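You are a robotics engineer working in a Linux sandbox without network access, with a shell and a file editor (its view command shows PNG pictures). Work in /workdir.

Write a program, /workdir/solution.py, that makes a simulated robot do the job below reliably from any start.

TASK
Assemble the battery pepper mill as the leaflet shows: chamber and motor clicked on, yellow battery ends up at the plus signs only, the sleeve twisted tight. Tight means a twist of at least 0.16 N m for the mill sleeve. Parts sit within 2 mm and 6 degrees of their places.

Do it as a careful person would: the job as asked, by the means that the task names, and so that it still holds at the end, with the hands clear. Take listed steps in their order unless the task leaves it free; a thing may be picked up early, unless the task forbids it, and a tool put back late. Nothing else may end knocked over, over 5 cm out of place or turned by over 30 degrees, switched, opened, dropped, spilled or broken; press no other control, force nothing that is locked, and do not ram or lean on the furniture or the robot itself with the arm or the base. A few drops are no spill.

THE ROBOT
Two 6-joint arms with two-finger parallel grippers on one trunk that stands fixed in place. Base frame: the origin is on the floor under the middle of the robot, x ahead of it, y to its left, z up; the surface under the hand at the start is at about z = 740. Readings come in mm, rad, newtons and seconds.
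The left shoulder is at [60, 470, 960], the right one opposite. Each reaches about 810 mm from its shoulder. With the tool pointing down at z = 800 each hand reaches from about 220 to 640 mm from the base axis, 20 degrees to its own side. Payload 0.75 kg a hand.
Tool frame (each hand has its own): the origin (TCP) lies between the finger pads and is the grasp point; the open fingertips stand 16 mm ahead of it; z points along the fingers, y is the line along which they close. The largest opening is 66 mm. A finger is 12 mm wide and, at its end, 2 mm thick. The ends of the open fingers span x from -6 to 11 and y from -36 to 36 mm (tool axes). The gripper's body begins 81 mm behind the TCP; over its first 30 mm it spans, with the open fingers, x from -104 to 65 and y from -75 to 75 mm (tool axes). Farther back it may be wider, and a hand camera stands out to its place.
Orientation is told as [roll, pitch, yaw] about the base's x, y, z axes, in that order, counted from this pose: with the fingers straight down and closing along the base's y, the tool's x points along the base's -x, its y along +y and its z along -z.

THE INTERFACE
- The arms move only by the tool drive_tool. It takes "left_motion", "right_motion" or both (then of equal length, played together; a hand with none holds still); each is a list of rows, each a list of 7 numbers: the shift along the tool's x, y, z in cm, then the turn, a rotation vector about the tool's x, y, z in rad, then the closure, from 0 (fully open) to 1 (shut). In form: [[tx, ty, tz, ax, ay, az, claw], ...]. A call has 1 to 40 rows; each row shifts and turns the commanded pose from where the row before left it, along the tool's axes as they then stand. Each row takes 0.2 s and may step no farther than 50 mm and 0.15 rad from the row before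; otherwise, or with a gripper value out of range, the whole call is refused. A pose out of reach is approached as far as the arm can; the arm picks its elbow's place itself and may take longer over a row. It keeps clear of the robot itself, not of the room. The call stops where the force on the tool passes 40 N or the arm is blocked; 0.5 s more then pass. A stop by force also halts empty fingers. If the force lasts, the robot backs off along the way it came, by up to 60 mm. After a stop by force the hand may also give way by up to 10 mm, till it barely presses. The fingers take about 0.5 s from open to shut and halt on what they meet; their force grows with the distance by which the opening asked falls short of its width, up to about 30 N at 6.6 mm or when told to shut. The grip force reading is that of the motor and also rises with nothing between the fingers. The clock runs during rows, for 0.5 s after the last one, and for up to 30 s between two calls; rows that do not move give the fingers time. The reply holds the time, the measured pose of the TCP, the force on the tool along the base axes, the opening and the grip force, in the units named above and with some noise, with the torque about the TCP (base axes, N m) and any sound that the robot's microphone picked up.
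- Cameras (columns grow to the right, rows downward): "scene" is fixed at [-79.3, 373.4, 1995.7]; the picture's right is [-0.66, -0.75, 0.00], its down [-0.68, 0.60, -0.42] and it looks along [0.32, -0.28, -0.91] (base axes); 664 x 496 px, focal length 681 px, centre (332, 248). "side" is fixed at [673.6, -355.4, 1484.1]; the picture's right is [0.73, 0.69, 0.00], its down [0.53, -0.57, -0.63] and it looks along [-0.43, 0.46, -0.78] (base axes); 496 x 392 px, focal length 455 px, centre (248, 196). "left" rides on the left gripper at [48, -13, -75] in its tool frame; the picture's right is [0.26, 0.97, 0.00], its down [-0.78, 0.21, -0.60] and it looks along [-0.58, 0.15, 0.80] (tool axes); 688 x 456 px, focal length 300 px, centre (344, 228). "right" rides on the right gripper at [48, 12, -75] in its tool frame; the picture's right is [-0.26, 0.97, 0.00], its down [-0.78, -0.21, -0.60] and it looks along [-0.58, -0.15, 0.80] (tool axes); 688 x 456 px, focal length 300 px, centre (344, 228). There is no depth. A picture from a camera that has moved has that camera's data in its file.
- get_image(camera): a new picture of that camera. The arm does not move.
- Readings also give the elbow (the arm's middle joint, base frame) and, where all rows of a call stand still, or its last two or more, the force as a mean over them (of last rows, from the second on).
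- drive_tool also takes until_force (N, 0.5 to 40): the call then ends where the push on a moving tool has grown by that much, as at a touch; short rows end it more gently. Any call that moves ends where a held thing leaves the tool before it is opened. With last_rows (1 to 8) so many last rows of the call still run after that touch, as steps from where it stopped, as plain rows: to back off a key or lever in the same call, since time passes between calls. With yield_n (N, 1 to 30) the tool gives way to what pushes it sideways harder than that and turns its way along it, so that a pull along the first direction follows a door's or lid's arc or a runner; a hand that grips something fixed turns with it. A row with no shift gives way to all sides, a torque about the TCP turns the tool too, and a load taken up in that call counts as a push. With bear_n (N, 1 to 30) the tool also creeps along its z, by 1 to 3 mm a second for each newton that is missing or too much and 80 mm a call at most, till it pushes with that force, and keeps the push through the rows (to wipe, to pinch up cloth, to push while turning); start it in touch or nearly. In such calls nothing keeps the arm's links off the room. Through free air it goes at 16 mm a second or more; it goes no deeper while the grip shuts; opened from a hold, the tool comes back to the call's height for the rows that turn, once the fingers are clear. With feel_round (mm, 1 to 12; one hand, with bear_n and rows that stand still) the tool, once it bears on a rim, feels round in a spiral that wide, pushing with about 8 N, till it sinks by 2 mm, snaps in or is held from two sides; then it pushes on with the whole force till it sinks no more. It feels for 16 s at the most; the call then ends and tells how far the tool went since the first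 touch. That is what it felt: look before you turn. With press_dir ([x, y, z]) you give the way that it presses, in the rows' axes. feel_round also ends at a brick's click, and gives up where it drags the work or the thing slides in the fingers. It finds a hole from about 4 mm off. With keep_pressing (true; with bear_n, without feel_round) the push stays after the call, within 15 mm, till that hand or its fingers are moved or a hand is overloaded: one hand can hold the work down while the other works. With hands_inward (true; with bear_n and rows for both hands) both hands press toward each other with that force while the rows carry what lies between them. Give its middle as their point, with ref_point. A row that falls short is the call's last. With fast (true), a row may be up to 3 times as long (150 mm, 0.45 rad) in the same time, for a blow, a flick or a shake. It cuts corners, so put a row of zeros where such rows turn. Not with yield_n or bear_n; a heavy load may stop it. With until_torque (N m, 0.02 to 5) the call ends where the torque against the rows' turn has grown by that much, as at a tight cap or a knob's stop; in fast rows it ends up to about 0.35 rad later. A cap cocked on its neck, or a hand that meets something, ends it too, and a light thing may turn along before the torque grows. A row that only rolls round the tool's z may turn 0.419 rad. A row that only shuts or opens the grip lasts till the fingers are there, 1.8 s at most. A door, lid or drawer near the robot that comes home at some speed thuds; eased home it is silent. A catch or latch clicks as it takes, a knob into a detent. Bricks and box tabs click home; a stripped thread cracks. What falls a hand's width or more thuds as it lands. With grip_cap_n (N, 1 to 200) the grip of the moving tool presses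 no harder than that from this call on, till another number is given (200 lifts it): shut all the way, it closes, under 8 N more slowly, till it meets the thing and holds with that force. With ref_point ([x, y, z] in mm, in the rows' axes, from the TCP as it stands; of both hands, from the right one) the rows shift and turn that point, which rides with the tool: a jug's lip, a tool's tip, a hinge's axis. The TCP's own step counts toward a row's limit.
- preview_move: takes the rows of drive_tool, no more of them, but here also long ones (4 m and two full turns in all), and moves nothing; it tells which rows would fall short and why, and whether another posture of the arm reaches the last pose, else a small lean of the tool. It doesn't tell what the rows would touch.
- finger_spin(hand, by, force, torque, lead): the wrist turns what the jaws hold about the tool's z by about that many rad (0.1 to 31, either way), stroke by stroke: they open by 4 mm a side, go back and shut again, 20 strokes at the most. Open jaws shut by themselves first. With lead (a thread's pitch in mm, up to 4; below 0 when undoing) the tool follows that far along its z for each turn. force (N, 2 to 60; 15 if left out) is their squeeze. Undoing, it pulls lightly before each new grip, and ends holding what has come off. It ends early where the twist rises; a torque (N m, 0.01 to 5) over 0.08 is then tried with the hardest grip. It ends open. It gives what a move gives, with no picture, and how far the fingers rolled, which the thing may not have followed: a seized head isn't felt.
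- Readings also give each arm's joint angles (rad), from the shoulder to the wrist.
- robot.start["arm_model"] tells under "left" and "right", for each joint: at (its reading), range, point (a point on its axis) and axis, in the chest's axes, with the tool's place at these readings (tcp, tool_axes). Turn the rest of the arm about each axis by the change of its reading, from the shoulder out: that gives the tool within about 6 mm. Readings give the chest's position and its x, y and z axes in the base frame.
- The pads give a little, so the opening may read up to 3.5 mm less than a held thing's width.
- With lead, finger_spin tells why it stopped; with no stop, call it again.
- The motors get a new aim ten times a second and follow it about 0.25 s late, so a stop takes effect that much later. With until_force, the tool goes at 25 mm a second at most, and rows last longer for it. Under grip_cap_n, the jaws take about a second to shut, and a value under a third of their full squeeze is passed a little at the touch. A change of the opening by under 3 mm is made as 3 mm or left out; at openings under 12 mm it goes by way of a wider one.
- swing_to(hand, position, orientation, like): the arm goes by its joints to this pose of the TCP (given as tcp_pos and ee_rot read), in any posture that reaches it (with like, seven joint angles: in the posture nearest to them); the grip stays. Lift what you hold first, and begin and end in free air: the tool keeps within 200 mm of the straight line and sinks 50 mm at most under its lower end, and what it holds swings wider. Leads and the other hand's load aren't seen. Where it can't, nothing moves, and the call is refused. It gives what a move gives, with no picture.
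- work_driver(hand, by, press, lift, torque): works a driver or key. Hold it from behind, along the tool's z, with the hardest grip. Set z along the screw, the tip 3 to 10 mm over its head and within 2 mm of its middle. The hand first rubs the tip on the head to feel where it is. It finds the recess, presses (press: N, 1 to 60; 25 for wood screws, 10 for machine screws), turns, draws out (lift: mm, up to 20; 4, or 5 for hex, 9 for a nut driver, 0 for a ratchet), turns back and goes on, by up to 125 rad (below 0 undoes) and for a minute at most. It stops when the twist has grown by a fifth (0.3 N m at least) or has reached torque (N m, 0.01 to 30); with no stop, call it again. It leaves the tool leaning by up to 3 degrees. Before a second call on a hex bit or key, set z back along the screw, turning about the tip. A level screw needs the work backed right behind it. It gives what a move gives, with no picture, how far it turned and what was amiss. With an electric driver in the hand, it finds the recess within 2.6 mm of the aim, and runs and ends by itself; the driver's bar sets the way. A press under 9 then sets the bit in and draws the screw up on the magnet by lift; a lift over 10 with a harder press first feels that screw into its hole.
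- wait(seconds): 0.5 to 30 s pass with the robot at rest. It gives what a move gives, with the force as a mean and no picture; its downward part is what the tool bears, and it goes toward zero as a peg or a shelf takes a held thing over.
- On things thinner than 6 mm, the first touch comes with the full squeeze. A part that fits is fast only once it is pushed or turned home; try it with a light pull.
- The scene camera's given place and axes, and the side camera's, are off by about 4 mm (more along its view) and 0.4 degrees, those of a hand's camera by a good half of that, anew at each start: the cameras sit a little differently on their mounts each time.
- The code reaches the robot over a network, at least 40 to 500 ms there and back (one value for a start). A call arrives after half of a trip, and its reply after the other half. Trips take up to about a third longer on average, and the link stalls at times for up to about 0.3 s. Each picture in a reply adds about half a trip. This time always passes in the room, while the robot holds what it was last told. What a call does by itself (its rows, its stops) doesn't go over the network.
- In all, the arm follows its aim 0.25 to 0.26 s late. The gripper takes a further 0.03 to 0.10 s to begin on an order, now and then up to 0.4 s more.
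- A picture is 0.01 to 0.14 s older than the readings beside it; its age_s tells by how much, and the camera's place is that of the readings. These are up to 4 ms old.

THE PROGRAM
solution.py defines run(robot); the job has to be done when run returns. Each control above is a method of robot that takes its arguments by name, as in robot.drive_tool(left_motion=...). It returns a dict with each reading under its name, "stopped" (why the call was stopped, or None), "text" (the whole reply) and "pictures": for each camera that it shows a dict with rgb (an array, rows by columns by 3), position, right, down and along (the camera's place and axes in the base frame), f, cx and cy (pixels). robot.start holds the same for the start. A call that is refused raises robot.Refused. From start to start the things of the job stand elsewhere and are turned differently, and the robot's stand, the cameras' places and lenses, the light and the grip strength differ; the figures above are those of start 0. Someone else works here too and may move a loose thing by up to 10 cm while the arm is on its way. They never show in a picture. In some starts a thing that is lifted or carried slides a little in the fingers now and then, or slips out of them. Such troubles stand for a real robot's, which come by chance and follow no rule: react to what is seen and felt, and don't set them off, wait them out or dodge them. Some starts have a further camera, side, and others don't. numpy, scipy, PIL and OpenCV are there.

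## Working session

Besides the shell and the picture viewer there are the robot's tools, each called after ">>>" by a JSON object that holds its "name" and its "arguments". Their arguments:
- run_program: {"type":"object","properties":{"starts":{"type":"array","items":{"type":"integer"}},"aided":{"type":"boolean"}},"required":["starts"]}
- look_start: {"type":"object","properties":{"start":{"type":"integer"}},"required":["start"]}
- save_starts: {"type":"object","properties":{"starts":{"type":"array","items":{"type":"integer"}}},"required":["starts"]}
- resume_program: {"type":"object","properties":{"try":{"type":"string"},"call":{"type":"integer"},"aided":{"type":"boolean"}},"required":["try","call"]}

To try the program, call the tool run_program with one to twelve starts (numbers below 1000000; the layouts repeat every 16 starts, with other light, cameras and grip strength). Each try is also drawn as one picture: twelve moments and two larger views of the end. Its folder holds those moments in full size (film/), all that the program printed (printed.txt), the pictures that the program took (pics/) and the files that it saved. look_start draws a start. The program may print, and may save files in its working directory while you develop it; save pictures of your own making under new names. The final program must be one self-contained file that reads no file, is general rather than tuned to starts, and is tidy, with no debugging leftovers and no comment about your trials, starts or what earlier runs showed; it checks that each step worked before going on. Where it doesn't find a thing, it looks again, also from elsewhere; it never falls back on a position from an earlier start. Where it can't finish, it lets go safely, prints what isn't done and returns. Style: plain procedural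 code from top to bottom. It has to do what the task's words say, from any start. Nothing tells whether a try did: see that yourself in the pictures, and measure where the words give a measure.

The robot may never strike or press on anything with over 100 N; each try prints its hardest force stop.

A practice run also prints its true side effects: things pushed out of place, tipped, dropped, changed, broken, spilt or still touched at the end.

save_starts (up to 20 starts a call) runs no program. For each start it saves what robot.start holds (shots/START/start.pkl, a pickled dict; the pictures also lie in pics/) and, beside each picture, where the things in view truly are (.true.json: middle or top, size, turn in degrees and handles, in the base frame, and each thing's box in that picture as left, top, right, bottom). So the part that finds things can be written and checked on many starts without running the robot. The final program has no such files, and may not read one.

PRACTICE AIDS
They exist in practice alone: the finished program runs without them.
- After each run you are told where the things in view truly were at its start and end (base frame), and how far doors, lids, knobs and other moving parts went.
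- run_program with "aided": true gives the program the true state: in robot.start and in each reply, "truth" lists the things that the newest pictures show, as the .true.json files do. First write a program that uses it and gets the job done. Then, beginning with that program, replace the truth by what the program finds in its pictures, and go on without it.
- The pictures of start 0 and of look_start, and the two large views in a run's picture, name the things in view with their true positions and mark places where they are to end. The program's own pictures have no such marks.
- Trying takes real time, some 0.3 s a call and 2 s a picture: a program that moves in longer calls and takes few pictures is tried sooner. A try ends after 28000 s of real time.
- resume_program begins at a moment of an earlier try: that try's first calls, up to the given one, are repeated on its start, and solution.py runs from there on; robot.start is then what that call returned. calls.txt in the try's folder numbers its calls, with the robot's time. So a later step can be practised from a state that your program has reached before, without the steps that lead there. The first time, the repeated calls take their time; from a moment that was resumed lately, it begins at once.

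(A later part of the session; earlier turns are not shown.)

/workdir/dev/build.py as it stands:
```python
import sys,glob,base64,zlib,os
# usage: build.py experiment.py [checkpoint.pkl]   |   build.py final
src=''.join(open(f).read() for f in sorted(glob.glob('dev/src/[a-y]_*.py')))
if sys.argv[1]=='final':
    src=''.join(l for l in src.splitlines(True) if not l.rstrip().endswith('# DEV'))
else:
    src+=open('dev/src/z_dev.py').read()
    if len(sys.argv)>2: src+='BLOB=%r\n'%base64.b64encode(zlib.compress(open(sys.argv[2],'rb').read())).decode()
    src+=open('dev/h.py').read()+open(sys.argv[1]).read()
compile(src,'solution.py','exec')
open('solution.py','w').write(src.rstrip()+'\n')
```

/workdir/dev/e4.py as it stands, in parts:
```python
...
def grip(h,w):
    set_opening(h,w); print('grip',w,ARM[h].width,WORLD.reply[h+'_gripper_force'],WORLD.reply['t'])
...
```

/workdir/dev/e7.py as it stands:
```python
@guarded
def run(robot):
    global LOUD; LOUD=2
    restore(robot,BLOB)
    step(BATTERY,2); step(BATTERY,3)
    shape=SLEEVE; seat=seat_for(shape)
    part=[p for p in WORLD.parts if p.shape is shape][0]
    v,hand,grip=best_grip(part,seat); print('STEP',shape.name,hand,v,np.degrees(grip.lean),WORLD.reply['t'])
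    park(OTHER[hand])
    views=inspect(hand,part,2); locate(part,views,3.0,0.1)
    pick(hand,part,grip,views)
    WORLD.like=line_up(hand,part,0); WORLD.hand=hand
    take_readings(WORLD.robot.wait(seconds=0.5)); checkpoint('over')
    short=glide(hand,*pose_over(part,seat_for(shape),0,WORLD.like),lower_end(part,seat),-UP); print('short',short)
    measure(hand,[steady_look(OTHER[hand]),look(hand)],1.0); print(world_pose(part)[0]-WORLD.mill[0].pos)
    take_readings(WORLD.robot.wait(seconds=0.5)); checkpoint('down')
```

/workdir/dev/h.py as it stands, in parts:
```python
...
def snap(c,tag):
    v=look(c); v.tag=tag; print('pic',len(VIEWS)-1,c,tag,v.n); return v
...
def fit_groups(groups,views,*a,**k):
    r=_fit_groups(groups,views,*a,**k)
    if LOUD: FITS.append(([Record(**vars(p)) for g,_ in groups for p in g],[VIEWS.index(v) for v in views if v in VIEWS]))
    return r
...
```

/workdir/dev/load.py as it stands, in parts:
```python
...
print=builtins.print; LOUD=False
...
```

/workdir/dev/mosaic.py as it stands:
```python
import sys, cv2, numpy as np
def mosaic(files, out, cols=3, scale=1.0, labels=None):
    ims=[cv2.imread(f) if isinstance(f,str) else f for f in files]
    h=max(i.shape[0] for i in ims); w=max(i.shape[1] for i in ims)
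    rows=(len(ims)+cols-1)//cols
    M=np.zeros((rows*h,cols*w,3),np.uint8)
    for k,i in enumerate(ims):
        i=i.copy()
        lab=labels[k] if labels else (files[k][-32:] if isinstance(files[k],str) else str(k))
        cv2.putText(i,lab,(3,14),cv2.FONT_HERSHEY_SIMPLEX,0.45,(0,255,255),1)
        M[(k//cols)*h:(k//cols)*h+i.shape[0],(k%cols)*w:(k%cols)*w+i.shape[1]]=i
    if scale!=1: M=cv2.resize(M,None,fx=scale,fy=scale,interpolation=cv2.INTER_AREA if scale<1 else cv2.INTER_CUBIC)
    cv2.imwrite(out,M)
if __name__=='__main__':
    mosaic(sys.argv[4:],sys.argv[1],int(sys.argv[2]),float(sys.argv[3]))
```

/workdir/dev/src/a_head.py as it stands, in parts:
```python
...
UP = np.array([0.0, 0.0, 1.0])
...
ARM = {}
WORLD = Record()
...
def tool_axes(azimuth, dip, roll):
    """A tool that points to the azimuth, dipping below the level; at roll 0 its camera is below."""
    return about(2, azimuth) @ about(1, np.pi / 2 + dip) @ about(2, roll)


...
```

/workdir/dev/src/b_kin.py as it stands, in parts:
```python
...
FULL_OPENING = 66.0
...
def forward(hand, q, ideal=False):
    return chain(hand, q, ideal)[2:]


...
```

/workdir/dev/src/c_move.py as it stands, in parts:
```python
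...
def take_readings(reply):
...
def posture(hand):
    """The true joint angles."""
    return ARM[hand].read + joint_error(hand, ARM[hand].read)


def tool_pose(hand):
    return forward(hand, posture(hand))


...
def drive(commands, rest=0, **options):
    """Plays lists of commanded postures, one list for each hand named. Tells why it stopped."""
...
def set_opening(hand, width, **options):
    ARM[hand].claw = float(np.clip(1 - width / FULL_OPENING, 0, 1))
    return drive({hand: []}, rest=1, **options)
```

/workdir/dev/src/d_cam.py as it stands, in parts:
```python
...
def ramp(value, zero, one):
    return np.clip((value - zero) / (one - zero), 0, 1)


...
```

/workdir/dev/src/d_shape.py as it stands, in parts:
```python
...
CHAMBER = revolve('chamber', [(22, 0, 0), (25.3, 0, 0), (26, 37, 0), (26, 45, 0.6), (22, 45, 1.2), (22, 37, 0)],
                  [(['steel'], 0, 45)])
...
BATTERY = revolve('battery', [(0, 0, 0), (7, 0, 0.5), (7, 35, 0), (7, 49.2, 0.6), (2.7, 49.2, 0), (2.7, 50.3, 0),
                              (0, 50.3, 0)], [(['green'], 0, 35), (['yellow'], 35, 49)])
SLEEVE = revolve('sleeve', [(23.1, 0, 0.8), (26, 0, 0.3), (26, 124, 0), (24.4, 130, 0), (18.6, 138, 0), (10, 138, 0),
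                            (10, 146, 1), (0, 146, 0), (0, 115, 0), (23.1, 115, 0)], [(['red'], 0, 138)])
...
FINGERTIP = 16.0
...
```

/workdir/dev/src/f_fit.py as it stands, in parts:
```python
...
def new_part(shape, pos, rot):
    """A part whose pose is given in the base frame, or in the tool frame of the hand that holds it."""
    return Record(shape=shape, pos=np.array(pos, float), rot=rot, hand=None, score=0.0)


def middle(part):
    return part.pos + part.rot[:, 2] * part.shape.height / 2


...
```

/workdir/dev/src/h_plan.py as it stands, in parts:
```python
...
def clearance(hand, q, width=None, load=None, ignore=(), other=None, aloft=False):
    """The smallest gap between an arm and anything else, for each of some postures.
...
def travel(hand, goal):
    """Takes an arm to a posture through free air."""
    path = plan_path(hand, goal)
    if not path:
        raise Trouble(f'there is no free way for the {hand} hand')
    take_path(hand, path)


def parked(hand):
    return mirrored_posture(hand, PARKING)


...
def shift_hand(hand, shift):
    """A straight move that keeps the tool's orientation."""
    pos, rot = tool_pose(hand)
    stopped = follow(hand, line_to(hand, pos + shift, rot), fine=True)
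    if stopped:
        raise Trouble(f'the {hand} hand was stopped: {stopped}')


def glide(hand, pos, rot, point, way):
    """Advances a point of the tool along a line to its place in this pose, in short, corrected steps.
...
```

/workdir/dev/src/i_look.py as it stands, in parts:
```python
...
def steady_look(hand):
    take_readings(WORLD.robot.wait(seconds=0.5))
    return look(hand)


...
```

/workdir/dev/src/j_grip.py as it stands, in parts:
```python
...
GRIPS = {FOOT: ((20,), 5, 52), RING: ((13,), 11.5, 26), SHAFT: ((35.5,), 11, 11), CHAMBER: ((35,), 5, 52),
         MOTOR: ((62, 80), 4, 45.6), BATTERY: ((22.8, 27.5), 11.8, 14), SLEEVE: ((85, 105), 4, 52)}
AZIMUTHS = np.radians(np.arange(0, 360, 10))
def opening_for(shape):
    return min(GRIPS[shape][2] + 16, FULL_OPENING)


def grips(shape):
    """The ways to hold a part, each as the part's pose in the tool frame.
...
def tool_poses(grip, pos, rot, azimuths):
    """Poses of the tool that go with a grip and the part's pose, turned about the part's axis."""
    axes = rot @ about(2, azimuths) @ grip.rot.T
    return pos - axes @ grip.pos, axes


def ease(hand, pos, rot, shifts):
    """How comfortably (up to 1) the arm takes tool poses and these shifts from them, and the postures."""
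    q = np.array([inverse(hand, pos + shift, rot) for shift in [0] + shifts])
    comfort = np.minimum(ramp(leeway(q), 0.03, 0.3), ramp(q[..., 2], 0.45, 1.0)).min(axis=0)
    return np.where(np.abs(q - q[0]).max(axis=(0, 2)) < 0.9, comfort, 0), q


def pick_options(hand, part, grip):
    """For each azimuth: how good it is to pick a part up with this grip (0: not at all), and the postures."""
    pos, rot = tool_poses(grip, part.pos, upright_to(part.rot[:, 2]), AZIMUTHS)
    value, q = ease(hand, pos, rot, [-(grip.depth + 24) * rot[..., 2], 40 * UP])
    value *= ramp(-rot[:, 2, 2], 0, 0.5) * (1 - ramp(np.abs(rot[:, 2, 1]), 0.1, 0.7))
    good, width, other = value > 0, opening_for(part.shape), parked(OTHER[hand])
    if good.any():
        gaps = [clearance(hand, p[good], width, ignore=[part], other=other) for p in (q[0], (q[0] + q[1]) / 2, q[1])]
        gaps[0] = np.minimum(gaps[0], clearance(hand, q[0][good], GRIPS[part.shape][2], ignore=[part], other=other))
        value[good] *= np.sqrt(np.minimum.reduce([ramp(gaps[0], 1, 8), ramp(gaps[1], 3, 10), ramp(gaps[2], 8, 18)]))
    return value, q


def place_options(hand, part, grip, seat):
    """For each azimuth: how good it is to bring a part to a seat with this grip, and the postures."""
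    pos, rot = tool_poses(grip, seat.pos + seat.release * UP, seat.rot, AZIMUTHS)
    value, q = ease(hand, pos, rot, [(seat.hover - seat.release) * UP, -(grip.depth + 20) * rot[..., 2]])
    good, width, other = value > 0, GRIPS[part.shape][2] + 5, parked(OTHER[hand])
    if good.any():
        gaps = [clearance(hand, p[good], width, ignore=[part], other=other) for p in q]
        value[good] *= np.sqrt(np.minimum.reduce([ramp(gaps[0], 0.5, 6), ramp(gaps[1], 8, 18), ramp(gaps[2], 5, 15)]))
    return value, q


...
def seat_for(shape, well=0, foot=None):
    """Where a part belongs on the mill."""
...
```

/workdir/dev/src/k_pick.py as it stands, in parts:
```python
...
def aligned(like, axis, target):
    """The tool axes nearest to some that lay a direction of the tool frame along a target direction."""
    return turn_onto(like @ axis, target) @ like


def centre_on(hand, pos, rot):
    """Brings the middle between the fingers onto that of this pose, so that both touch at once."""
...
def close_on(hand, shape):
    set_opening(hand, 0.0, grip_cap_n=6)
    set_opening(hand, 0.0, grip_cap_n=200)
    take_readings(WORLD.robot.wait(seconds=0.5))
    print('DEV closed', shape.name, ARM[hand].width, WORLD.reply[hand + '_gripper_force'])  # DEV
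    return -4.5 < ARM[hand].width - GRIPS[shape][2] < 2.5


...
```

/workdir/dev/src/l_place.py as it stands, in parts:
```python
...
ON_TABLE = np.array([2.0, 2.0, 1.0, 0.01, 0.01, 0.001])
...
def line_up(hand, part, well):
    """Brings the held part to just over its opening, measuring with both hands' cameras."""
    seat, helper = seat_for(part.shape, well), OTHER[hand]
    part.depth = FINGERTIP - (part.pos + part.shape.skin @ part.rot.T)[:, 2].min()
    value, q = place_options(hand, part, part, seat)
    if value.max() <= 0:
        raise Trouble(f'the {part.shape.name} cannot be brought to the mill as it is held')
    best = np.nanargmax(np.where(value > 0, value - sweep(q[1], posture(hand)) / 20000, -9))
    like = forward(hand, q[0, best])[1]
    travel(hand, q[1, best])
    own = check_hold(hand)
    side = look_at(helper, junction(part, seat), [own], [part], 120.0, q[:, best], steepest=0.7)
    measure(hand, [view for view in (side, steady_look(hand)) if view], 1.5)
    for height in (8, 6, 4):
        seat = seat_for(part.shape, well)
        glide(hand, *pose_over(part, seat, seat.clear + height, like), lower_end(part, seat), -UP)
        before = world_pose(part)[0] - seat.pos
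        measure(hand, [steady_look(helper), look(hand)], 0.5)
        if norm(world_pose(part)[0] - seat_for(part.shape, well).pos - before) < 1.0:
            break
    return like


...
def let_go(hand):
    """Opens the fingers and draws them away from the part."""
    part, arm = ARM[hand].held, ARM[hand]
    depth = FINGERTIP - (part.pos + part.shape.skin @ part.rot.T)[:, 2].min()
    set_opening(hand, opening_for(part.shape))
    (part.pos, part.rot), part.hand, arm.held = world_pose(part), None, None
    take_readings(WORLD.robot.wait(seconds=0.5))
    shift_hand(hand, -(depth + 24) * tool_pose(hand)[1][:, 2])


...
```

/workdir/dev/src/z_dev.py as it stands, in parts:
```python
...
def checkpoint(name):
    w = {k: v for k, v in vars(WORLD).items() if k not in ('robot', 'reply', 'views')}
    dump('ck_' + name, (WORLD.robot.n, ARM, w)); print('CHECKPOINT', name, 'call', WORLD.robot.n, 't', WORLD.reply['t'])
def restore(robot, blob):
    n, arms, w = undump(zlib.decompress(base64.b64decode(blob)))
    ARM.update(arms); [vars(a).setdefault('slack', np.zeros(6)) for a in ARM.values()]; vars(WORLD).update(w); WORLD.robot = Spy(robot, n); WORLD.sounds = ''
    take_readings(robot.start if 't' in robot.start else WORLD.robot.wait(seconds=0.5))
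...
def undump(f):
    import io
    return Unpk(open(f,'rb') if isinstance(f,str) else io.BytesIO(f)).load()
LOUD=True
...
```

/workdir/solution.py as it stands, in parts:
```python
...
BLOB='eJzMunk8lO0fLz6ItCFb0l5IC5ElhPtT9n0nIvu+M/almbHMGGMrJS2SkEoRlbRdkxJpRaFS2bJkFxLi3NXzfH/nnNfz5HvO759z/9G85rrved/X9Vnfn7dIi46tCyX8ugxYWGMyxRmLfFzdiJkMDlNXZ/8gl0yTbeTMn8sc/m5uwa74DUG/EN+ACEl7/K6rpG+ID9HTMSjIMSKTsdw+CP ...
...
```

>>> {"name": "resume_program", "arguments": {"try": "017_start0", "call": 513}}

```text
start 0: the program ran to its end; ended at 650 s after 37 calls; force stops 0; side effects: mill cell1 is still touched; picture: runs/018_start0/film.png
truly, at the start (base frame, mm): mill foot middle [371.0, 133.0, 760.0], turned -82.0 degrees; burr ring middle [425.0, 332.0, 758.0], turned 138.0 degrees; burr shaft middle [440.0, 98.0, 769.0], turned -61.0 degrees; battery middle [305.0, -5.0, 757.0], turned -95.0 degrees; battery middle [301.0, -51.0, 757.0], turned -95.0 degrees; battery middle [296.0, -97.0, 757.0], turned -95.0 degrees; battery middle [292.0, -143.0, 757.0], turned -95.0 degrees; pepper chamber middle [394.0, 264.0, 772.0], turned -75.0 degrees; motor unit middle [269.0, 162.0, 764.0], turned 60.0 degrees; mill sleeve middle [430.0, -88.0, 776.0], turned -155.0 degrees; grinder parts board middle [343.0, 349.0, 745.0], turned -109.0 degrees; battery parts board middle [348.0, -78.0, 749.0], turned -95.0 degrees; leaflet middle [635.0, 142.0, 873.0], turned -87.0 degrees; milk chocolate middle [295.0, -355.0, 748.0], turned -87.0 degrees; mint chocolate middle [220.0, -355.0, 748.0], turned -93.0 degrees; marshmallow pack middle [380.0, -352.0, 752.0], turned -94.0 degrees
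truly, at the end (base frame, mm): mill foot middle [371.0, 132.0, 760.0], turned -80.0 degrees; battery middle [358.0, 132.0, 906.0], turned -30.0 degrees; battery middle [299.0, -51.0, 799.0], turned -95.0 degrees; battery middle [296.0, -99.0, 757.0], turned -95.0 degrees; battery middle [383.0, 132.0, 906.0], turned 9.0 degrees; pepper chamber middle [371.0, 132.0, 797.0], turned -83.0 degrees; motor unit middle [371.0, 132.0, 865.0], turned 135.0 degrees; mill sleeve middle [439.0, -108.0, 775.0], turned -64.0 degrees; battery parts board middle [348.0, -80.0, 749.0], turned -95.0 degrees; grinder parts board middle [343.0, 349.0, 745.0], turned -109.0 degrees; milk chocolate middle [295.0, -355.0, 748.0], turned -87.0 degrees; marshmallow pack middle [380.0, -352.0, 752.0], turned -94.0 degrees; mint chocolate middle [220.0, -355.0, 748.0], turned -93.0 degrees; cracker pack middle [480.0, -337.0, 751.0], turned -88.0 degrees; leaflet middle [635.0, 142.0, 873.0], turned -87.0 degrees; brown pizza box left front ear middle [259.0, -452.0, 741.0], turned to -0.0 degrees (shut 90.0, open 0.0)
truly, parts that move: brown pizza box left front ear turns from 90 (shut) to 0 (open) degrees: -0 at the start, -0 to -0 on the way, -0 at the end
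```

```bash
cd /workdir; cut -c1-330 runs/018_start0/log.txt | grep -v "^DEV fit \[('battery', [0-9., ]*)\]"
```

```text
STEP battery right 0.11697890246341691 90.0 600.9
DEV glide 43.7(2.5,0.0|4) 36.0(1.4,0.0|4) 27.6(0.8,0.0|4) 19.5(1.7,0.0|3) 15.8(0.7,0.0|3) 11.4(0.1,0.0|4) 8.0(0.5,0.0|4) 6.6(0.5,0.0|3) 5.2(0.7,0.0|4) 4.3(0.3,0.0|4) 1.9(0.5,0.0|4) 0.8(0.9,0.0|4) -0.0(1.2,0.0|4)
DEV centre c0.3,1.2 c-0.4,1.6 c-0.7,1.7 c-0.9,-0.0
DEV closed battery 12.6 29.9
Traceback (most recent call last):
  File "solution.py", line 1727, in g
    try: f(robot)
         ~^^^^^^^
  File "solution.py", line 1758, in run
    step(BATTERY,2); step(BATTERY,3)
    ~~~~^^^^^^^^^^^
  File "solution.py", line 1747, in step
    put_on(hand,part,well)
    ~~~~~~^^^^^^^^^^^^^^^^
  File "solution.py", line 1656, in put_on
    like = line_up(hand, part, well)
  File "solution.py", line 1607, in line_up
    raise Trouble(f'the {part.shape.name} cannot be brought to the mill as it is held')
<run_path>.Trouble: the battery cannot be brought to the mill as it is held
```

```bash
cd /workdir; python3 - <<'E'
p='dev/src/j_grip.py'; s=open(p).read()
s=s.replace("BATTERY: ((22.8, 27.5), 11.8, 14)","BATTERY: ((25.2,), 11.8, 14)")
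s=s.replace('''        value[good] *= np.sqrt(np.minimum.reduce([ramp(gaps[0], 0.5, 6), ramp(gaps[1], 8, 18), ramp(gaps[2], 5, 15)]))''','''        gaps[0] += 6 * (part.shape is BATTERY)  # A finger may come to rest on a battery that is already in.
        value[good] *= np.sqrt(np.minimum.reduce([ramp(gaps[0], 0.5, 8), ramp(gaps[1], 8, 18), ramp(gaps[2], 5, 15)]))''')
open(p,'w').write(s)
E
python3 dev/build.py dev/e7.py runs/017_start0/ck_tery1.pkl
```

```text
(no output)
```

>>> {"name": "resume_program", "arguments": {"try": "017_start0", "call": 513}}

```text
start 0: the program ran to its end; ended at 733 s after 110 calls; force stops 0; side effects: none; picture: runs/019_start0/film.png
truly, at the start (base frame, mm): mill foot middle [371.0, 133.0, 760.0], turned -82.0 degrees; burr ring middle [425.0, 332.0, 758.0], turned 138.0 degrees; burr shaft middle [440.0, 98.0, 769.0], turned -61.0 degrees; battery middle [305.0, -5.0, 757.0], turned -95.0 degrees; battery middle [301.0, -51.0, 757.0], turned -95.0 degrees; battery middle [296.0, -97.0, 757.0], turned -95.0 degrees; battery middle [292.0, -143.0, 757.0], turned -95.0 degrees; pepper chamber middle [394.0, 264.0, 772.0], turned -75.0 degrees; motor unit middle [269.0, 162.0, 764.0], turned 60.0 degrees; mill sleeve middle [430.0, -88.0, 776.0], turned -155.0 degrees; grinder parts board middle [343.0, 349.0, 745.0], turned -109.0 degrees; battery parts board middle [348.0, -78.0, 749.0], turned -95.0 degrees; leaflet middle [635.0, 142.0, 873.0], turned -87.0 degrees; milk chocolate middle [295.0, -355.0, 748.0], turned -87.0 degrees; mint chocolate middle [220.0, -355.0, 748.0], turned -93.0 degrees; marshmallow pack middle [380.0, -352.0, 752.0], turned -94.0 degrees
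truly, at the end (base frame, mm): mill foot middle [371.0, 132.0, 760.0], turned -80.0 degrees; battery middle [358.0, 132.0, 906.0], turned -30.0 degrees; battery middle [372.0, 119.0, 906.0], turned -180.0 degrees; battery middle [296.0, -100.0, 757.0], turned -95.0 degrees; battery middle [383.0, 132.0, 906.0], turned 5.0 degrees; pepper chamber middle [371.0, 132.0, 797.0], turned -83.0 degrees; motor unit middle [371.0, 132.0, 865.0], turned 135.0 degrees; mill sleeve middle [439.0, -108.0, 775.0], turned -64.0 degrees; battery parts board middle [348.0, -80.0, 749.0], turned -95.0 degrees; milk chocolate middle [295.0, -355.0, 748.0], turned -87.0 degrees; mint chocolate middle [220.0, -355.0, 748.0], turned -93.0 degrees; marshmallow pack middle [380.0, -352.0, 752.0], turned -94.0 degrees; grinder parts board middle [343.0, 349.0, 745.0], turned -109.0 degrees; cracker pack middle [480.0, -337.0, 751.0], turned -88.0 degrees; brown pizza box left front ear middle [259.0, -452.0, 741.0], turned to -0.0 degrees (shut 90.0, open 0.0); brown pizza box left side middle [368.0, -452.0, 741.0], turned to 0.0 degrees (shut 90.0, open 0.0)
truly, parts that move: brown pizza box left front ear turns from 90 (shut) to 0 (open) degrees: -0 at the start, -0 to -0 on the way, -0 at the end; brown pizza box left side turns from 90 (shut) to 0 (open) degrees: 0 at the start, 0 to 0 on the way, 0 at the end
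```

```bash
cd /workdir; cut -c1-400 runs/019_start0/log.txt | grep -v "^DEV fit \[('battery'" | grep -v STATE
```

```text
STEP battery right 0.3126647409208376 90.0 600.9
DEV glide 43.4(2.4,0.0|3) 36.6(1.3,0.0|4) 28.7(1.1,0.0|4) 19.9(1.6,0.0|4) 14.6(1.2,0.0|4) 10.0(2.0,0.0|3) 6.0(2.9,0.0|4) 4.5(0.9,0.0|3) 4.5(1.1,1.5|4) 4.3(2.7,2.7|3) 3.4(1.6,0.0|4) -0.3(1.9,0.0|2)
DEV centre c0.2,-1.9 c0.4,-1.1 c0.6,-0.2
DEV closed battery 12.6 30.6
DEV glide 24.2(2.0,0.0|2) 20.1(0.2,0.0|3) 16.6(0.0,0.0|3) 11.8(0.1,0.0|4) 8.9(0.5,0.0|4) 7.5(0.6,0.0|2) 4.0(0.6,0.0|4) 1.9(0.5,0.0|3) 1.5(0.4,1.1|3) -1.0(0.1,0.0|4)
DEV glide 15.7(0.6,0.0|3) 12.6(0.6,0.0|3) 7.5(1.0,0.0|4) 6.8(0.8,1.1|4) 5.7(1.0,0.0|4) 3.6(0.6,0.0|5) 1.0(0.4,0.0|5) 1.1(0.1,1.1|5) 0.1(1.1,0.0|3)
DEV short 0.12173524296305516 [-8.8 -9.5  3.2]
off seat [ 1.22  0.02 -0.26] 0.7505548441450699
CHECKPOINT tery2 call 583 t 684.2
STEP battery right 0.07787629688097517 105.00000000000001 684.2
DEV glide 46.5(2.9,0.0|4) 39.3(1.6,0.0|4) 31.9(0.7,0.0|5) 21.9(2.5,0.0|3) 15.6(1.8,0.0|4) 12.0(0.8,0.0|4) 9.8(0.2,0.0|6) 7.3(0.6,0.0|4) 6.1(1.0,0.0|4) 5.4(1.6,0.0|6) 5.3(1.8,1.5|4) 5.3(1.8,3.0|4) 5.3(2.0,4.4|4) 5.3(2.2,5.9|3) 5.2(2.1,7.3|4) 5.1(2.2,8.8|4) 5.1(2.3,10.3|4) 5.0(2.4,11.6|4) 5.0(2.4,13.1|4)
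DEV centre c-1.7,1.8 c-1.7,1.0 c-1.4,1.2 c-1.4,1.2
Traceback (most recent call last):
  File "solution.py", line 1728, in g
    try: f(robot)
         ~^^^^^^^
  File "solution.py", line 1759, in run
    step(BATTERY,2); step(BATTERY,3)
                     ~~~~^^^^^^^^^^^
  File "solution.py", line 1747, in step
    pick(hand,part,grip,views)
    ~~~~^^^^^^^^^^^^^^^^^^^^^^
  File "solution.py", line 1562, in pick
    raise Trouble(f'the fingers did not get hold of the {part.shape.name}')
<run_path>.Trouble: the fingers did not get hold of the battery
```

```bash
cd /workdir; cat >> dev/load.py <<'E'
def load_ck(f):
    n,a,w=undump(f); ARM.update(a); vars(WORLD).update(w); WORLD.reply={'t':0}
E
cat > /tmp/a.py <<'E'
exec(open('dev/load.py').read())
load_ck('runs/019_start0/ck_tery2.pkl')
P=[p for p in WORLD.parts if p.shape is BATTERY and p not in WORLD.mill]
print([middle(p) for p in P]); seat=seat_for(BATTERY,3); print(seat.pos)
for g in grips(BATTERY):
  if 55<np.degrees(g.lean)<125:
    for p in P:
        v,q=pick_options('right',p,g); w,q2=place_options('right',p,g,seat)
        print(round(np.degrees(g.lean)),g.rot[:,2].round(1),'pick %.2f'%v.max(),'place',w[w>0].round(2), [round(np.degrees(np.arctan2(*forward('right',x)[1][1::-1,2]))) for x in q2[0][w>0]])
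        pos, rot = tool_poses(g, seat.pos + seat.release * UP, seat.rot, AZIMUTHS)
        value, q = ease('right', pos, rot, [(seat.hover - seat.release) * UP, -(g.depth + 20) * rot[..., 2]])
        print('     ease',value[value>0], [clearance('right',x[value>0],19,ignore=[p],other=parked('left')).round(1) for x in q] if value.max()>0 else '')
E
python3 /tmp/a.py
```

```text
[array([294.51, -95.85, 756.85])]
[368.62 146.55 931.86]
60 [-0.9  0.  -0.5] pick 0.00 place [] []
     ease [0.01] [array([-8.1]), array([0.2]), array([-3.8])]
60 [ 0.9  0.  -0.5] pick 0.00 place [] []
     ease [] 
75 [-1.   0.  -0.3] pick 0.21 place [] []
     ease [0.15 0.44 0.63 0.43 0.54 0.3 ] [array([-5.3, -4.4, -5.4, -4.5, -4.9, -4.6]), array([12.9, 14.7, 12.9, 14.8, 16.4,  3.6]), array([ -1.5,   2.6,  -1.3,   2.2,  -4.8, -19.9])]
75 [ 1.   0.  -0.3] pick 0.00 place [] []
     ease [0.15 0.44 0.35 0.04 0.54 0.3 ] [array([-5.3, -5.6, -5.4, -5.1, -4.9, -5.9]), array([11.6, 13.3, 11.6, 12.6, 14.4,  3.6]), array([ -1.8,   0.4,  -1.6,   0.6,  -4.8, -19.9])]
90 [-1.  0.  0.] pick 0.39 place [] []
     ease [0.18 0.64 0.95 1.   0.22 0.88 1.   0.8  0.42] [array([-3.7, -0.8, -1.2, -0.8, -3.6, -1.6, -1.6, -1.6, -8.6]), array([24.3, 24.6, 25.5, 24.6, 24.3, 25.9, 26.3,  9.9, -2.1]), array([ -1.2,  -1.2,   2.5,  -1.2,  -1.2,   1.3,   4.8, -16.2, -30.6])]
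90 [1. 0. 0.] pick 0.41 place [] []
     ease [0.18 0.64 0.95 0.82 0.4  1.   0.8  0.42] [array([-4.2, -4.2, -4.7, -4.2, -4.7, -5.2, -2.4, -8.6]), array([22. , 22.3, 23.3, 22.3, 23.5, 24.3,  9.9, -2.1]), array([ -3.2,  -1.9,   2.5,  -1.8,   1. ,   4.3, -16.2, -30.6])]
105 [-1.   0.   0.3] pick 0.00 place [0.2  0.4  0.52 0.3  0.05 0.24 0.78 0.74 0.54 0.07] [111, 101, 91, 81, 71, 51, 41, 31, 21, 11]
     ease [0.47 0.95 1.   0.72 0.13 0.42 1.   1.   0.72 0.09] [array([ 0.8,  1. ,  1.1,  1. ,  0.9, -0.2, -0.5, -0.8, -0.1,  1.5]), array([33. , 33.5, 34. , 33.6, 33.1, 32.4, 32.2, 32.2, 32.3, 32.5]), array([ 6.8,  6.8,  7.7,  6.8,  6.8,  8.4, 11.1, 10.4, 10.6, 11.7])]
105 [1.  0.  0.3] pick 0.16 place [0.32 0.18 0.57 0.6  0.47 0.06] [91, 51, 41, 31, 21, 11]
     ease [0.47 0.95 1.   0.72 0.13 0.42 1.   1.   0.72 0.09] [array([-3. , -2.6, -2.8, -2.6, -3. , -3. , -3. , -2.8, -1.9, -2.6]), array([30.3, 30.4, 30.7, 30.4, 30.3, 30.3, 30.2, 30.2, 30.3, 30.4]), array([ 4.8,  4.8,  6.1,  4.8,  4.8,  6.9,  9.9,  9.1,  9.3, 10.5])]
120 [-0.9  0.   0.5] pick 0.00 place [0.22 0.77 1.   0.53 0.17 0.79 0.86 0.56] [111, 101, 91, 81, 51, 41, 31, 21]
     ease [0.25 0.82 1.   0.55 0.2  0.97 1.   0.58] [array([ 0.5,  1.1,  2.5,  1.3, -0.2, -0.6,  0.1,  1.5]), array([32.2, 32.6, 33.1, 32.7, 31.8, 31.7, 31.8, 32. ]), array([19.2, 19.1, 19.8, 19.2, 21. , 23.2, 22.9, 23.2])]
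120 [0.9 0.  0.5] pick 0.00 place [0.18 0.62 0.76 0.41 0.16 0.79 0.83 0.53] [111, 101, 91, 81, 51, 41, 31, 21]
     ease [0.25 0.82 1.   0.55 0.2  0.97 1.   0.58] [array([-1.8, -1.2, -1.1, -1.2, -0.7, -0.5, -0.3,  0.8]), array([30.2, 30.6, 31. , 30.6, 29.7, 29.7, 29.9, 30.1]), array([17.4, 17.4, 18.1, 17.4, 19.6, 21.8, 21.5, 21.8])]
```

```bash
cd /workdir; python3 - <<'E'
p='dev/src/j_grip.py'; s=open(p).read()
s=s.replace("    return min(GRIPS[shape][2] + 16, FULL_OPENING)","    return min(GRIPS[shape][2] + 24, FULL_OPENING)")
s=s.replace('''    value, q = ease(hand, pos, rot, [(seat.hover - seat.release) * UP, -(grip.depth + 20) * rot[..., 2]])''','''    value, q = ease(hand, pos, rot, [(seat.hover - seat.release) * UP, way_out(grip, rot)])''')
s=s.replace('''def pick_options(''','''def way_out(grip, rot):
    """The shift that takes open fingers clear of a part that they have put on the mill."""
    return 40 * UP if grip.shape is BATTERY else -(grip.depth + 22) * rot[..., 2]


def pick_options(''')
open(p,'w').write(s)
p='dev/src/l_place.py'; s=open(p).read()
s=s.replace('''    depth = FINGERTIP - (part.pos + part.shape.skin @ part.rot.T)[:, 2].min()
    set_opening(hand, opening_for(part.shape))''','''    part.depth = FINGERTIP - (part.pos + part.shape.skin @ part.rot.T)[:, 2].min()
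    set_opening(hand, GRIPS[part.shape][2] + 4 if part.shape is BATTERY else opening_for(part.shape))''')
s=s.replace("    shift_hand(hand, -(depth + 24) * tool_pose(hand)[1][:, 2])","    shift_hand(hand, way_out(part, tool_pose(hand)[1]))")
open(p,'w').write(s)
E
sed -i 's/step(BATTERY,2); //' dev/e7.py; python3 dev/build.py dev/e7.py runs/019_start0/ck_tery2.pkl
```

```text
(no output)
```

>>> {"name": "resume_program", "arguments": {"try": "019_start0", "call": 583}}

```text
start 0: the program ran to its end; ended at 870 s after 170 calls; force stops 0; side effects: mill head is still touched; picture: runs/020_start0/film.png
truly, at the start (base frame, mm): mill foot middle [371.0, 133.0, 760.0], turned -82.0 degrees; burr ring middle [425.0, 332.0, 758.0], turned 138.0 degrees; burr shaft middle [440.0, 98.0, 769.0], turned -61.0 degrees; battery middle [305.0, -5.0, 757.0], turned -95.0 degrees; battery middle [301.0, -51.0, 757.0], turned -95.0 degrees; battery middle [296.0, -97.0, 757.0], turned -95.0 degrees; battery middle [292.0, -143.0, 757.0], turned -95.0 degrees; pepper chamber middle [394.0, 264.0, 772.0], turned -75.0 degrees; motor unit middle [269.0, 162.0, 764.0], turned 60.0 degrees; mill sleeve middle [430.0, -88.0, 776.0], turned -155.0 degrees; grinder parts board middle [343.0, 349.0, 745.0], turned -109.0 degrees; battery parts board middle [348.0, -78.0, 749.0], turned -95.0 degrees; leaflet middle [635.0, 142.0, 873.0], turned -87.0 degrees; milk chocolate middle [295.0, -355.0, 748.0], turned -87.0 degrees; mint chocolate middle [220.0, -355.0, 748.0], turned -93.0 degrees; marshmallow pack middle [380.0, -352.0, 752.0], turned -94.0 degrees
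truly, at the end (base frame, mm): mill foot middle [371.0, 133.0, 760.0], turned -80.0 degrees; battery middle [357.0, 133.0, 906.0], turned -30.0 degrees; battery middle [369.0, 146.0, 906.0], turned 150.0 degrees; battery middle [382.0, 133.0, 906.0], turned 5.0 degrees; pepper chamber middle [371.0, 133.0, 796.0], turned -83.0 degrees; motor unit middle [370.0, 133.0, 865.0], turned 135.0 degrees; mill sleeve middle [370.0, 133.0, 899.0], turned -145.0 degrees; leaflet middle [635.0, 142.0, 873.0], turned -87.0 degrees; battery parts board middle [348.0, -80.0, 749.0], turned -95.0 degrees; grinder parts board middle [343.0, 349.0, 745.0], turned -109.0 degrees
truly, parts that move: brown pizza box left front ear turns from 90 (shut) to 0 (open) degrees: -0 at the start, -0 to -0 on the way, -0 at the end; brown pizza box left side turns from 90 (shut) to 0 (open) degrees: 0 at the start, 0 to 0 on the way, 0 at the end; brown pizza box left back ear turns from 90 (shut) to 0 (open) degrees: 0 at the start, 0 to 0 on the way, 0 at the end; brown pizza box left lid wing turns from 90 (shut) to 0 (open) degrees: 0 at the start, 0 to 0 on the way, 0 at the end
```

```bash
cd /workdir; cut -c1-500 runs/020_start0/log.txt | grep -v "^DEV fit \[('battery'" | grep -v STATE
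```

```text
STEP battery right 0.2572898331625869 90.0 684.2
DEV glide 44.0(1.9,0.0|3) 36.4(1.3,0.0|4) 28.4(0.4,0.0|5) 19.7(2.0,0.0|3) 14.9(0.8,0.0|5) 11.2(0.4,0.0|3) 7.5(0.2,0.0|3) 5.9(0.7,0.0|4) 4.1(0.9,0.0|4) 1.8(1.1,0.0|3) 0.2(1.3,0.0|3)
DEV centre c-0.7,1.1 c0.7,-0.8 c-0.0,0.6 c-0.5,0.4
DEV closed battery 12.6 26.8
DEV glide 23.4(2.7,0.0|2) 19.2(1.4,0.0|2) 13.5(0.2,0.0|2) 11.6(0.5,0.0|3) 7.2(0.5,0.0|2) 6.7(0.7,1.3|4) 3.5(0.5,0.0|4) 1.5(0.6,0.0|4) 3.2(0.8,3.2|4) 1.7(0.9,0.0|4) 1.6(0.9,1.4|3) -1.1(0.2,0.0|4)
DEV glide 16.0(0.2,0.0|4) 11.2(0.4,0.0|4) 11.0(0.9,2.6|4) 7.8(0.9,0.0|4) 6.3(1.0,0.0|5) 6.4(1.1,1.7|5) 6.3(1.2,3.2|5) 6.3(1.3,4.8|6) 6.2(1.0,6.3|7) 6.1(1.3,7.7|7) 3.9(0.3,0.0|7) 3.8(0.2,1.4|7) 3.8(0.3,2.9|8)
DEV short 3.558842254917245 [-0.3 -1.  10.6]
off seat [-0.88  0.18 -0.  ] 1.3567354335334103
CHECKPOINT tery3 call 661 t 769.4
STEP sleeve right 0.8212816391401349 90.0 769.4
DEV fit [('sleeve', 0.39, 579)] [[-2.2, 0.2, -0.1, -0.3, 0.6, 0.8]] [-0.2 -0.4]
DEV fit [('sleeve', 0.34, 283)] [[1.4, -0.9, -1.1, 0.1, -0.1, 0.4]] []
DEV fit [('sleeve', 0.4, 895)] [[-0.0, -0.3, -0.1, 0.0, -0.0, -0.0]] [-0.5 -0.6 -0.1 -0.3]
DEV fit [('sleeve', 0.42, 314)] [[0.1, -0.1, -0.9, 0.2, -0.5, 0.1]] []
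DEV glide 71.7(0.6,0.0|4) 62.7(1.6,0.0|4) 54.2(0.9,0.0|4) 46.8(1.4,0.0|4) 39.4(1.2,0.0|4) 29.9(1.3,0.0|3) 23.3(0.4,0.0|4) 17.8(0.5,0.0|4) 12.2(1.5,0.0|2) 9.1(1.3,0.0|4) 6.7(0.8,0.0|4) 5.1(1.0,0.0|5) 3.8(0.4,0.0|5) 1.6(0.6,0.0|3) 0.6(0.6,0.0|4) -0.4(0.2,0.0|3)
DEV centre c0.1,0.1
DEV closed sleeve 49.6 28.8
DEV fit [('sleeve', 0.45, 365)] [[-0.1, -0.4, 0.0, -0.0, -0.3, 0.5]] []
DEV fit [('sleeve', 0.47, 365)] [[-1.2, -0.1, 0.2, -0.0, 0.1, 0.1]] []
DEV fit [('sleeve', 0.49, 523), ('foot', 0.0, 0), ('burr ring', 0.0, 0), ('burr shaft', 0.0, 0), ('chamber', 0.0, 0), ('motor', 0.4, 187), ('battery', 0.44, 38), ('battery', 0.45, 41), ('battery', 0.29, 43), ('battery', 0.34, 31)] [[0.2, 0.3, -0.6, 0.0, 0.3, 0.1], [0.8, 0.1, 0.9, -0.1, -0.4, 0.0]] [-0.1  0.9]
DEV glide 21.6(1.4,0.0|1) 18.4(0.7,0.0|2) 14.3(0.2,0.0|2) 12.9(1.3,2.2|3) 8.2(1.4,0.0|1) 7.2(2.0,0.0|2) 7.6(1.1,2.2|3) 6.0(0.9,0.0|3) 3.5(0.6,0.0|2) -1.2(2.5,0.0|3)
DEV fit [('sleeve', 0.46, 588), ('foot', 0.0, 0), ('burr ring', 0.0, 0), ('burr shaft', 0.0, 0), ('chamber', 0.0, 0), ('motor', 0.33, 206), ('battery', 0.19, 13), ('battery', 0.24, 35), ('battery', 0.0, 0), ('battery', 0.24, 31)] [[1.0, -0.2, 0.5, 0.0, -0.6, -0.2], [-0.4, -0.6, 0.0, 0.2, 0.0, -0.0]] [-0.4 -0.4]
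CHECKPOINT over call 722 t 845.0
DEV glide 121.9(1.6,0.0|3) 115.8(0.7,0.0|4) 107.7(1.3,0.0|4) 99.6(1.5,0.0|4) 94.3(1.6,0.0|5) 88.0(0.5,0.0|2) 75.8(1.1,0.0|4) 67.8(1.4,0.0|3) 57.2(1.1,0.0|4) 51.4(0.2,0.0|3) 43.0(0.5,0.0|4) 36.2(0.3,0.0|4) 25.9(1.1,0.0|4) 20.9(0.7,0.0|4) 14.3(0.9,0.0|4) 10.2(0.4,0.0|4) 7.5(0.2,0.0|4) 6.3(1.1,0.0|3) 4.2(0.3,0.0|3) 3.1(0.4,0.0|5) 3.0(0.5,1.4|5) 3.0(1.0,2.8|6) 2.8(1.8,4.1|7) 2.6(1.6,5.5|5) 2.7(1.7,7.1|5) 2.7(1.9,8.6|6) 2.8(1.8,10.2|7)
short 2.81201446741359
DEV fit [('sleeve', 0.44, 575), ('foot', 0.18, 49), ('burr ring', 0.0, 0), ('burr shaft', 0.0, 0), ('chamber', 0.65, 92), ('motor', 0.21, 63), ('battery', 0.0, 0), ('battery', 0.0, 0), ('battery', 0.0, 0), ('battery', 0.0, 0)] [[0.1, -0.1, -0.2, 0.0, -0.5, -0.0], [0.2, 1.4, -0.4, 0.1, 0.0, 0.0]] [-0.1 -0. ]
[-0.11 -0.47 86.26]
CHECKPOINT down call 753 t 869.7
```

```bash
cd /workdir
cat > dev/e8.py <<'E'
def grasp(hand, part, grip, value, q):
    best = np.nanargmax(np.where(value > 0, value, -9)); print('grasp',hand,value.max(),q[0,best])
    set_opening(hand, 66)
    travel(hand, q[1, best])
    fit_groups([(WORLD.mill, ON_TABLE)], [steady_look(hand)], WORLD.parts)
    rot = aligned(forward(hand, q[0, best])[1], grip.rot[:, 2], part.rot[:, 2])
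    pos = part.pos - rot @ grip.pos
    print(glide(hand, pos, rot, np.zeros(3), rot[:, 2])); centre_on(hand,pos,rot)
@guarded
def run(robot):
    global LOUD; LOUD=2
    restore(robot,BLOB)
    sl=ARM['right'].held; let_go('right'); WORLD.mill.append(sl)
    ch=WORLD.mill[3]; best=(0,)
    for lean,roll in itertools.product((60,65,70,75),(0,np.pi)):
        rot=tool_axes(0,np.radians(90-lean),roll); g=new_part(CHAMBER,[0,0,5]-28*rot[2],rot.T)
        pos,rot=tool_poses(g,ch.pos,np.eye(3),AZIMUTHS); v,q=ease('right',pos,rot,[-55*rot[...,2]])
        if v.max()>0:
            gp=np.minimum(*[clearance('right',x[v>0],66,other=parked('left')) for x in q]); v[v>0]*=ramp(gp,2,12); print(lean,roll,gp.max(),v.max())
            if v.max()>best[0]: best=(v.max(),g,v,q)
    grasp('right',ch,*best[1:]); close_on('right',CHAMBER)
    rot=tool_axes(0,np.pi/2,0); g=new_part(SLEEVE,[0,0,4]-105*rot[2],rot.T)
    pos,rot=tool_poses(g,sl.pos,np.eye(3),AZIMUTHS); v,q=ease('left',pos,rot,[-66*rot[...,2]]); print(v)
    v*=1-np.abs(np.nan_to_num(q[0,:,5]))/4
    grasp('left',sl,g,v,q)
    take_readings(WORLD.robot.wait(seconds=0.5)); checkpoint('twist')
    for i in range(6):
        r=take_readings(WORLD.robot.finger_spin(hand='left',by=2.0,force=15,torque=0.2,lead=1.5))
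        print(i,r['stopped'],r['t'],tool_pose('left')[0],posture('left'),ARM['left'].width,ARM['left'].moment,ARM['right'].moment,tool_pose('right')[0])
        snap('right','spin')
E
python3 dev/build.py dev/e8.py runs/020_start0/ck_down.pkl
```

```text
(no output)
```

>>> {"name": "resume_program", "arguments": {"try": "020_start0", "call": 753}}

```text
start 0: the program ran to its end; ended at 1177 s after 60 calls; force stops 0; side effects: mill chamber is still touched; picture: runs/021_start0/film.png
truly, at the start (base frame, mm): mill foot middle [371.0, 133.0, 760.0], turned -82.0 degrees; burr ring middle [425.0, 332.0, 758.0], turned 138.0 degrees; burr shaft middle [440.0, 98.0, 769.0], turned -61.0 degrees; battery middle [305.0, -5.0, 757.0], turned -95.0 degrees; battery middle [301.0, -51.0, 757.0], turned -95.0 degrees; battery middle [296.0, -97.0, 757.0], turned -95.0 degrees; battery middle [292.0, -143.0, 757.0], turned -95.0 degrees; pepper chamber middle [394.0, 264.0, 772.0], turned -75.0 degrees; motor unit middle [269.0, 162.0, 764.0], turned 60.0 degrees; mill sleeve middle [430.0, -88.0, 776.0], turned -155.0 degrees; grinder parts board middle [343.0, 349.0, 745.0], turned -109.0 degrees; battery parts board middle [348.0, -78.0, 749.0], turned -95.0 degrees; leaflet middle [635.0, 142.0, 873.0], turned -87.0 degrees; milk chocolate middle [295.0, -355.0, 748.0], turned -87.0 degrees; mint chocolate middle [220.0, -355.0, 748.0], turned -93.0 degrees; marshmallow pack middle [380.0, -352.0, 752.0], turned -94.0 degrees
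truly, at the end (base frame, mm): mill foot middle [373.0, 134.0, 761.0], turned -81.0 degrees; burr ring middle [373.0, 133.0, 773.0], turned 100.0 degrees; burr shaft middle [373.0, 132.0, 794.0], turned -59.0 degrees; battery middle [360.0, 133.0, 906.0], turned -35.0 degrees; battery middle [372.0, 119.0, 906.0], turned 175.0 degrees; battery middle [373.0, 144.0, 907.0], turned 145.0 degrees; battery middle [385.0, 131.0, 906.0], turned 0.0 degrees; pepper chamber middle [373.0, 133.0, 797.0], turned -84.0 degrees; motor unit middle [373.0, 132.0, 865.0], turned 130.0 degrees; mill sleeve middle [373.0, 132.0, 896.0], turned 38.0 degrees; battery parts board middle [348.0, -80.0, 749.0], turned -95.0 degrees; grinder parts board middle [343.0, 349.0, 745.0], turned -109.0 degrees; leaflet middle [635.0, 142.0, 873.0], turned -87.0 degrees
truly, parts that move: brown pizza box left front ear turns from 90 (shut) to 0 (open) degrees: -0 at the start, -0 to -0 on the way, -0 at the end; brown pizza box left side turns from 90 (shut) to 0 (open) degrees: 0 at the start, 0 to 0 on the way, 0 at the end; brown pizza box left back ear turns from 90 (shut) to 0 (open) degrees: 0 at the start, 0 to 0 on the way, 0 at the end; brown pizza box left lid wing turns from 90 (shut) to 0 (open) degrees: 0 at the start, 0 to 0 on the way, 0 at the end
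```

```bash
cd /workdir; cut -c1-700 runs/021_start0/log.txt | grep -v "^DEV fit"
```

```text
60 0 0.05394689544936426 0.0
60 3.141592653589793 0.7859677230038624 0.0
65 0 7.0 0.3016468154734065
65 3.141592653589793 -6.793701171875 0.0
70 0 7.0 0.2892818927800944
70 3.141592653589793 -8.935546875 0.0
75 0 7.0 0.20604278209121005
75 3.141592653589793 -21.70489501953125 0.0
grasp right 0.3016468154734065 [ 0.99  0.95  1.33  2.13  0.43 -2.36]
DEV glide 59.3(7.7,0.0|10) 51.8(2.6,0.0|11) 44.3(2.3,0.0|13) 36.8(1.3,0.0|12) 29.2(0.6,0.0|13) 21.3(0.7,0.0|13) 16.2(0.3,0.0|12) 11.2(0.9,0.0|13) 8.6(0.3,0.0|14) 7.5(0.4,0.0|13) 4.7(0.4,0.0|13) 3.3(0.6,0.0|13) 1.2(0.4,0.0|13) 1.0(0.3,1.0|13) 0.5(0.9,0.0|13) -0.6(0.5,0.0|14)
-0.5929251533876889
DEV centre c-0.1,0.4
DEV closed chamber 47.3 28.7
[1.   1.   1.   1.   1.   1.   1.   1.   1.   1.   1.   0.63 0.   0.   0.   0.31 0.96 1.   1.   1.   1.   1.   1.   1.   1.   1.   1.   1.   1.   1.   1.   1.   1.   1.   1.   1.  ]
grasp left 0.9893682872969488 [ 0.83  0.4   1.47  0.    1.28 -0.04]
DEV glide 65.0(6.8,0.0|-5) 56.4(3.9,0.0|0) 51.6(1.5,0.0|6) 44.0(0.5,0.0|4) 35.6(0.7,0.0|4) 26.8(0.6,0.0|4) 20.5(0.6,0.0|6) 15.3(0.7,0.0|4) 11.6(0.2,0.0|4) 8.2(0.5,0.0|4) 5.1(1.2,0.0|4) 4.0(0.5,0.0|5) 3.8(0.5,1.3|4) -0.4(0.6,0.0|1)
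-0.3989553768821234
DEV centre c-0.4,-0.5 c-0.4,-0.5 c0.5,0.2
CHECKPOINT twist call 801 t 918.8
   #802 finger_spin {'hand': 'left', 'by': 2.0, 'force': 15, 'torque': 0.2, 'lead': 1.5}: fingers rolled: 2.007 | strokes: 2
0 None 926.9 [372.18 136.72 924.63] [ 0.81  0.41  1.46  0.03  1.29 -2.06] 64.4 [-0.2   0.07 -0.02] [ 0.65  0.   -0.02] [373.47 132.08 804.12]
pic 2 right spin 803
   #804 finger_spin {'hand': 'left', 'by': 2.0, 'force': 15, 'torque': 0.2, 'lead': 1.5}: stopped: the force on the tool changed by as much as was asked; the commanded pose is now the measured one | fingers rolled: 0.541 | strokes: 2
1 the force on the tool changed by as much as was asked; the commanded pose is now the measured one 969.2 [370.07 134.13 934.94] [ 0.82  0.41  1.42  0.02  1.34 -3.03] 65.2 [-0.29 -0.19  0.02] [-0.09 -0.08 -0.16] [371.27 133.11 804.35]
pic 3 right spin 805
   #806 finger_spin {'hand': 'left', 'by': 2.0, 'force': 15, 'torque': 0.2, 'lead': 1.5}: fingers rolled: 0.052 | strokes: 3 | stopped: the arm has no room for the strokes
2 the arm has no room for the strokes 997.4 [367.68 136.73 936.68] [ 0.82  0.41  1.41  0.01  1.37 -3.  ] 49.8 [0.   0.3  0.09] [ 0.01 -0.13 -0.03] [370.47 133.42 804.25]
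pic 4 right spin 807
   #808 finger_spin {'hand': 'left', 'by': 2.0, 'force': 15, 'torque': 0.2, 'lead': 1.5}: fingers rolled: 0.436 | strokes: 2 | stopped: the twist at the wrist rose to the torque asked for
3 the twist at the wrist rose to the torque asked for 1053.4 [369.28 135.96 932.88] [ 0.83  0.43  1.4  -0.01  1.38 -2.41] 65.8 [ 0.04  0.16 -0.06] [ 0.32 -0.09  0.03] [370.08 133.62 804.35]
pic 5 right spin 809
   #810 finger_spin {'hand': 'left', 'by': 2.0, 'force': 15, 'torque': 0.2, 'lead': 1.5}: fingers rolled: 0.052 | strokes: 3
4 None 1113.5 [368.78 131.67 939.87] [ 0.84  0.44  1.37 -0.01  1.41 -3.03] 65.8 [-0.24 -0.05  0.07] [ 0.06 -0.04 -0.01] [370.38 133.32 804.44]
pic 6 right spin 811
   #812 finger_spin {'hand': 'left', 'by': 2.0, 'force': 15, 'torque': 0.2, 'lead': 1.5}: fingers rolled: 0.052 | strokes: 3
5 None 1176.4 [369.37 130.57 944.98] [ 0.84  0.45  1.33 -0.02  1.45 -3.02] 66.1 [0.04 0.08 0.  ] [-0.09  0.    0.05] [370.38 133.32 804.54]
pic 7 right spin 813
```

```bash
cd /workdir; cat > dev/e8.py <<'E'
def tw(h): return ARM[h].moment@tool_pose(h)[1][:,2]
@guarded
def run(robot):
    global LOUD; LOUD=2
    restore(robot,BLOB)
    h='left'; a=ARM[h]
    c=a.command.copy(); c[5]=2.7; drive({h:[c]},rest=2); print('free',tw(h),tool_pose(h)[0])
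    for k in range(3):
        c=a.command.copy(); c[5]-=0.05; drive({h:[c]},rest=2); print('free',tw(h),a.command[5]-a.read[5])
    close_on(h,SLEEVE); q0=a.read[5]; over=0
    for k in range(90):
        c=a.command.copy(); c[5]-=0.1 if abs(tw(h))<0.12 else 0.02; s=drive({h:[c]},rest=2)
        print('%.3f lag %.3f tw %.3f'%(q0-a.read[5],a.read[5]-a.command[5],tw(h)),tool_pose(h)[0].round(1),a.force,'R',ARM['right'].moment[2],a.width,s or '')
        if abs(tw(h))>0.9 or a.read[5]<-2.9: break
        if k%10==0: snap('right','spin')
E
python3 dev/build.py dev/e8.py runs/021_start0/ck_twist.pkl
```

```text
(no output)
```

>>> {"name": "resume_program", "arguments": {"try": "021_start0", "call": 801}}

```text
start 0: the program ran to its end; ended at 1026 s after 93 calls; force stops 0; side effects: mill chamber is still touched; mill head is still touched; picture: runs/022_start0/film.png
truly, at the start (base frame, mm): mill foot middle [371.0, 133.0, 760.0], turned -82.0 degrees; burr ring middle [425.0, 332.0, 758.0], turned 138.0 degrees; burr shaft middle [440.0, 98.0, 769.0], turned -61.0 degrees; battery middle [305.0, -5.0, 757.0], turned -95.0 degrees; battery middle [301.0, -51.0, 757.0], turned -95.0 degrees; battery middle [296.0, -97.0, 757.0], turned -95.0 degrees; battery middle [292.0, -143.0, 757.0], turned -95.0 degrees; pepper chamber middle [394.0, 264.0, 772.0], turned -75.0 degrees; motor unit middle [269.0, 162.0, 764.0], turned 60.0 degrees; mill sleeve middle [430.0, -88.0, 776.0], turned -155.0 degrees; grinder parts board middle [343.0, 349.0, 745.0], turned -109.0 degrees; battery parts board middle [348.0, -78.0, 749.0], turned -95.0 degrees; leaflet middle [635.0, 142.0, 873.0], turned -87.0 degrees; milk chocolate middle [295.0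, -355.0, 748.0], turned -87.0 degrees; mint chocolate middle [220.0, -355.0, 748.0], turned -93.0 degrees; marshmallow pack middle [380.0, -352.0, 752.0], turned -94.0 degrees
truly, at the end (base frame, mm): mill foot middle [371.0, 132.0, 761.0], turned -86.0 degrees; burr ring middle [372.0, 132.0, 773.0], turned 94.0 degrees; burr shaft middle [372.0, 132.0, 794.0], turned -64.0 degrees; pepper chamber middle [372.0, 133.0, 797.0], turned -89.0 degrees; motor unit middle [372.0, 133.0, 865.0], turned 4.0 degrees; mill sleeve middle [372.0, 134.0, 896.0], turned -96.0 degrees; battery parts board middle [348.0, -80.0, 749.0], turned -95.0 degrees; grinder parts board middle [343.0, 349.0, 745.0], turned -109.0 degrees; leaflet middle [635.0, 142.0, 873.0], turned -87.0 degrees
truly, parts that move: brown pizza box left side turns from 90 (shut) to 0 (open) degrees: 0 at the start, 0 to 0 on the way, 0 at the end
```

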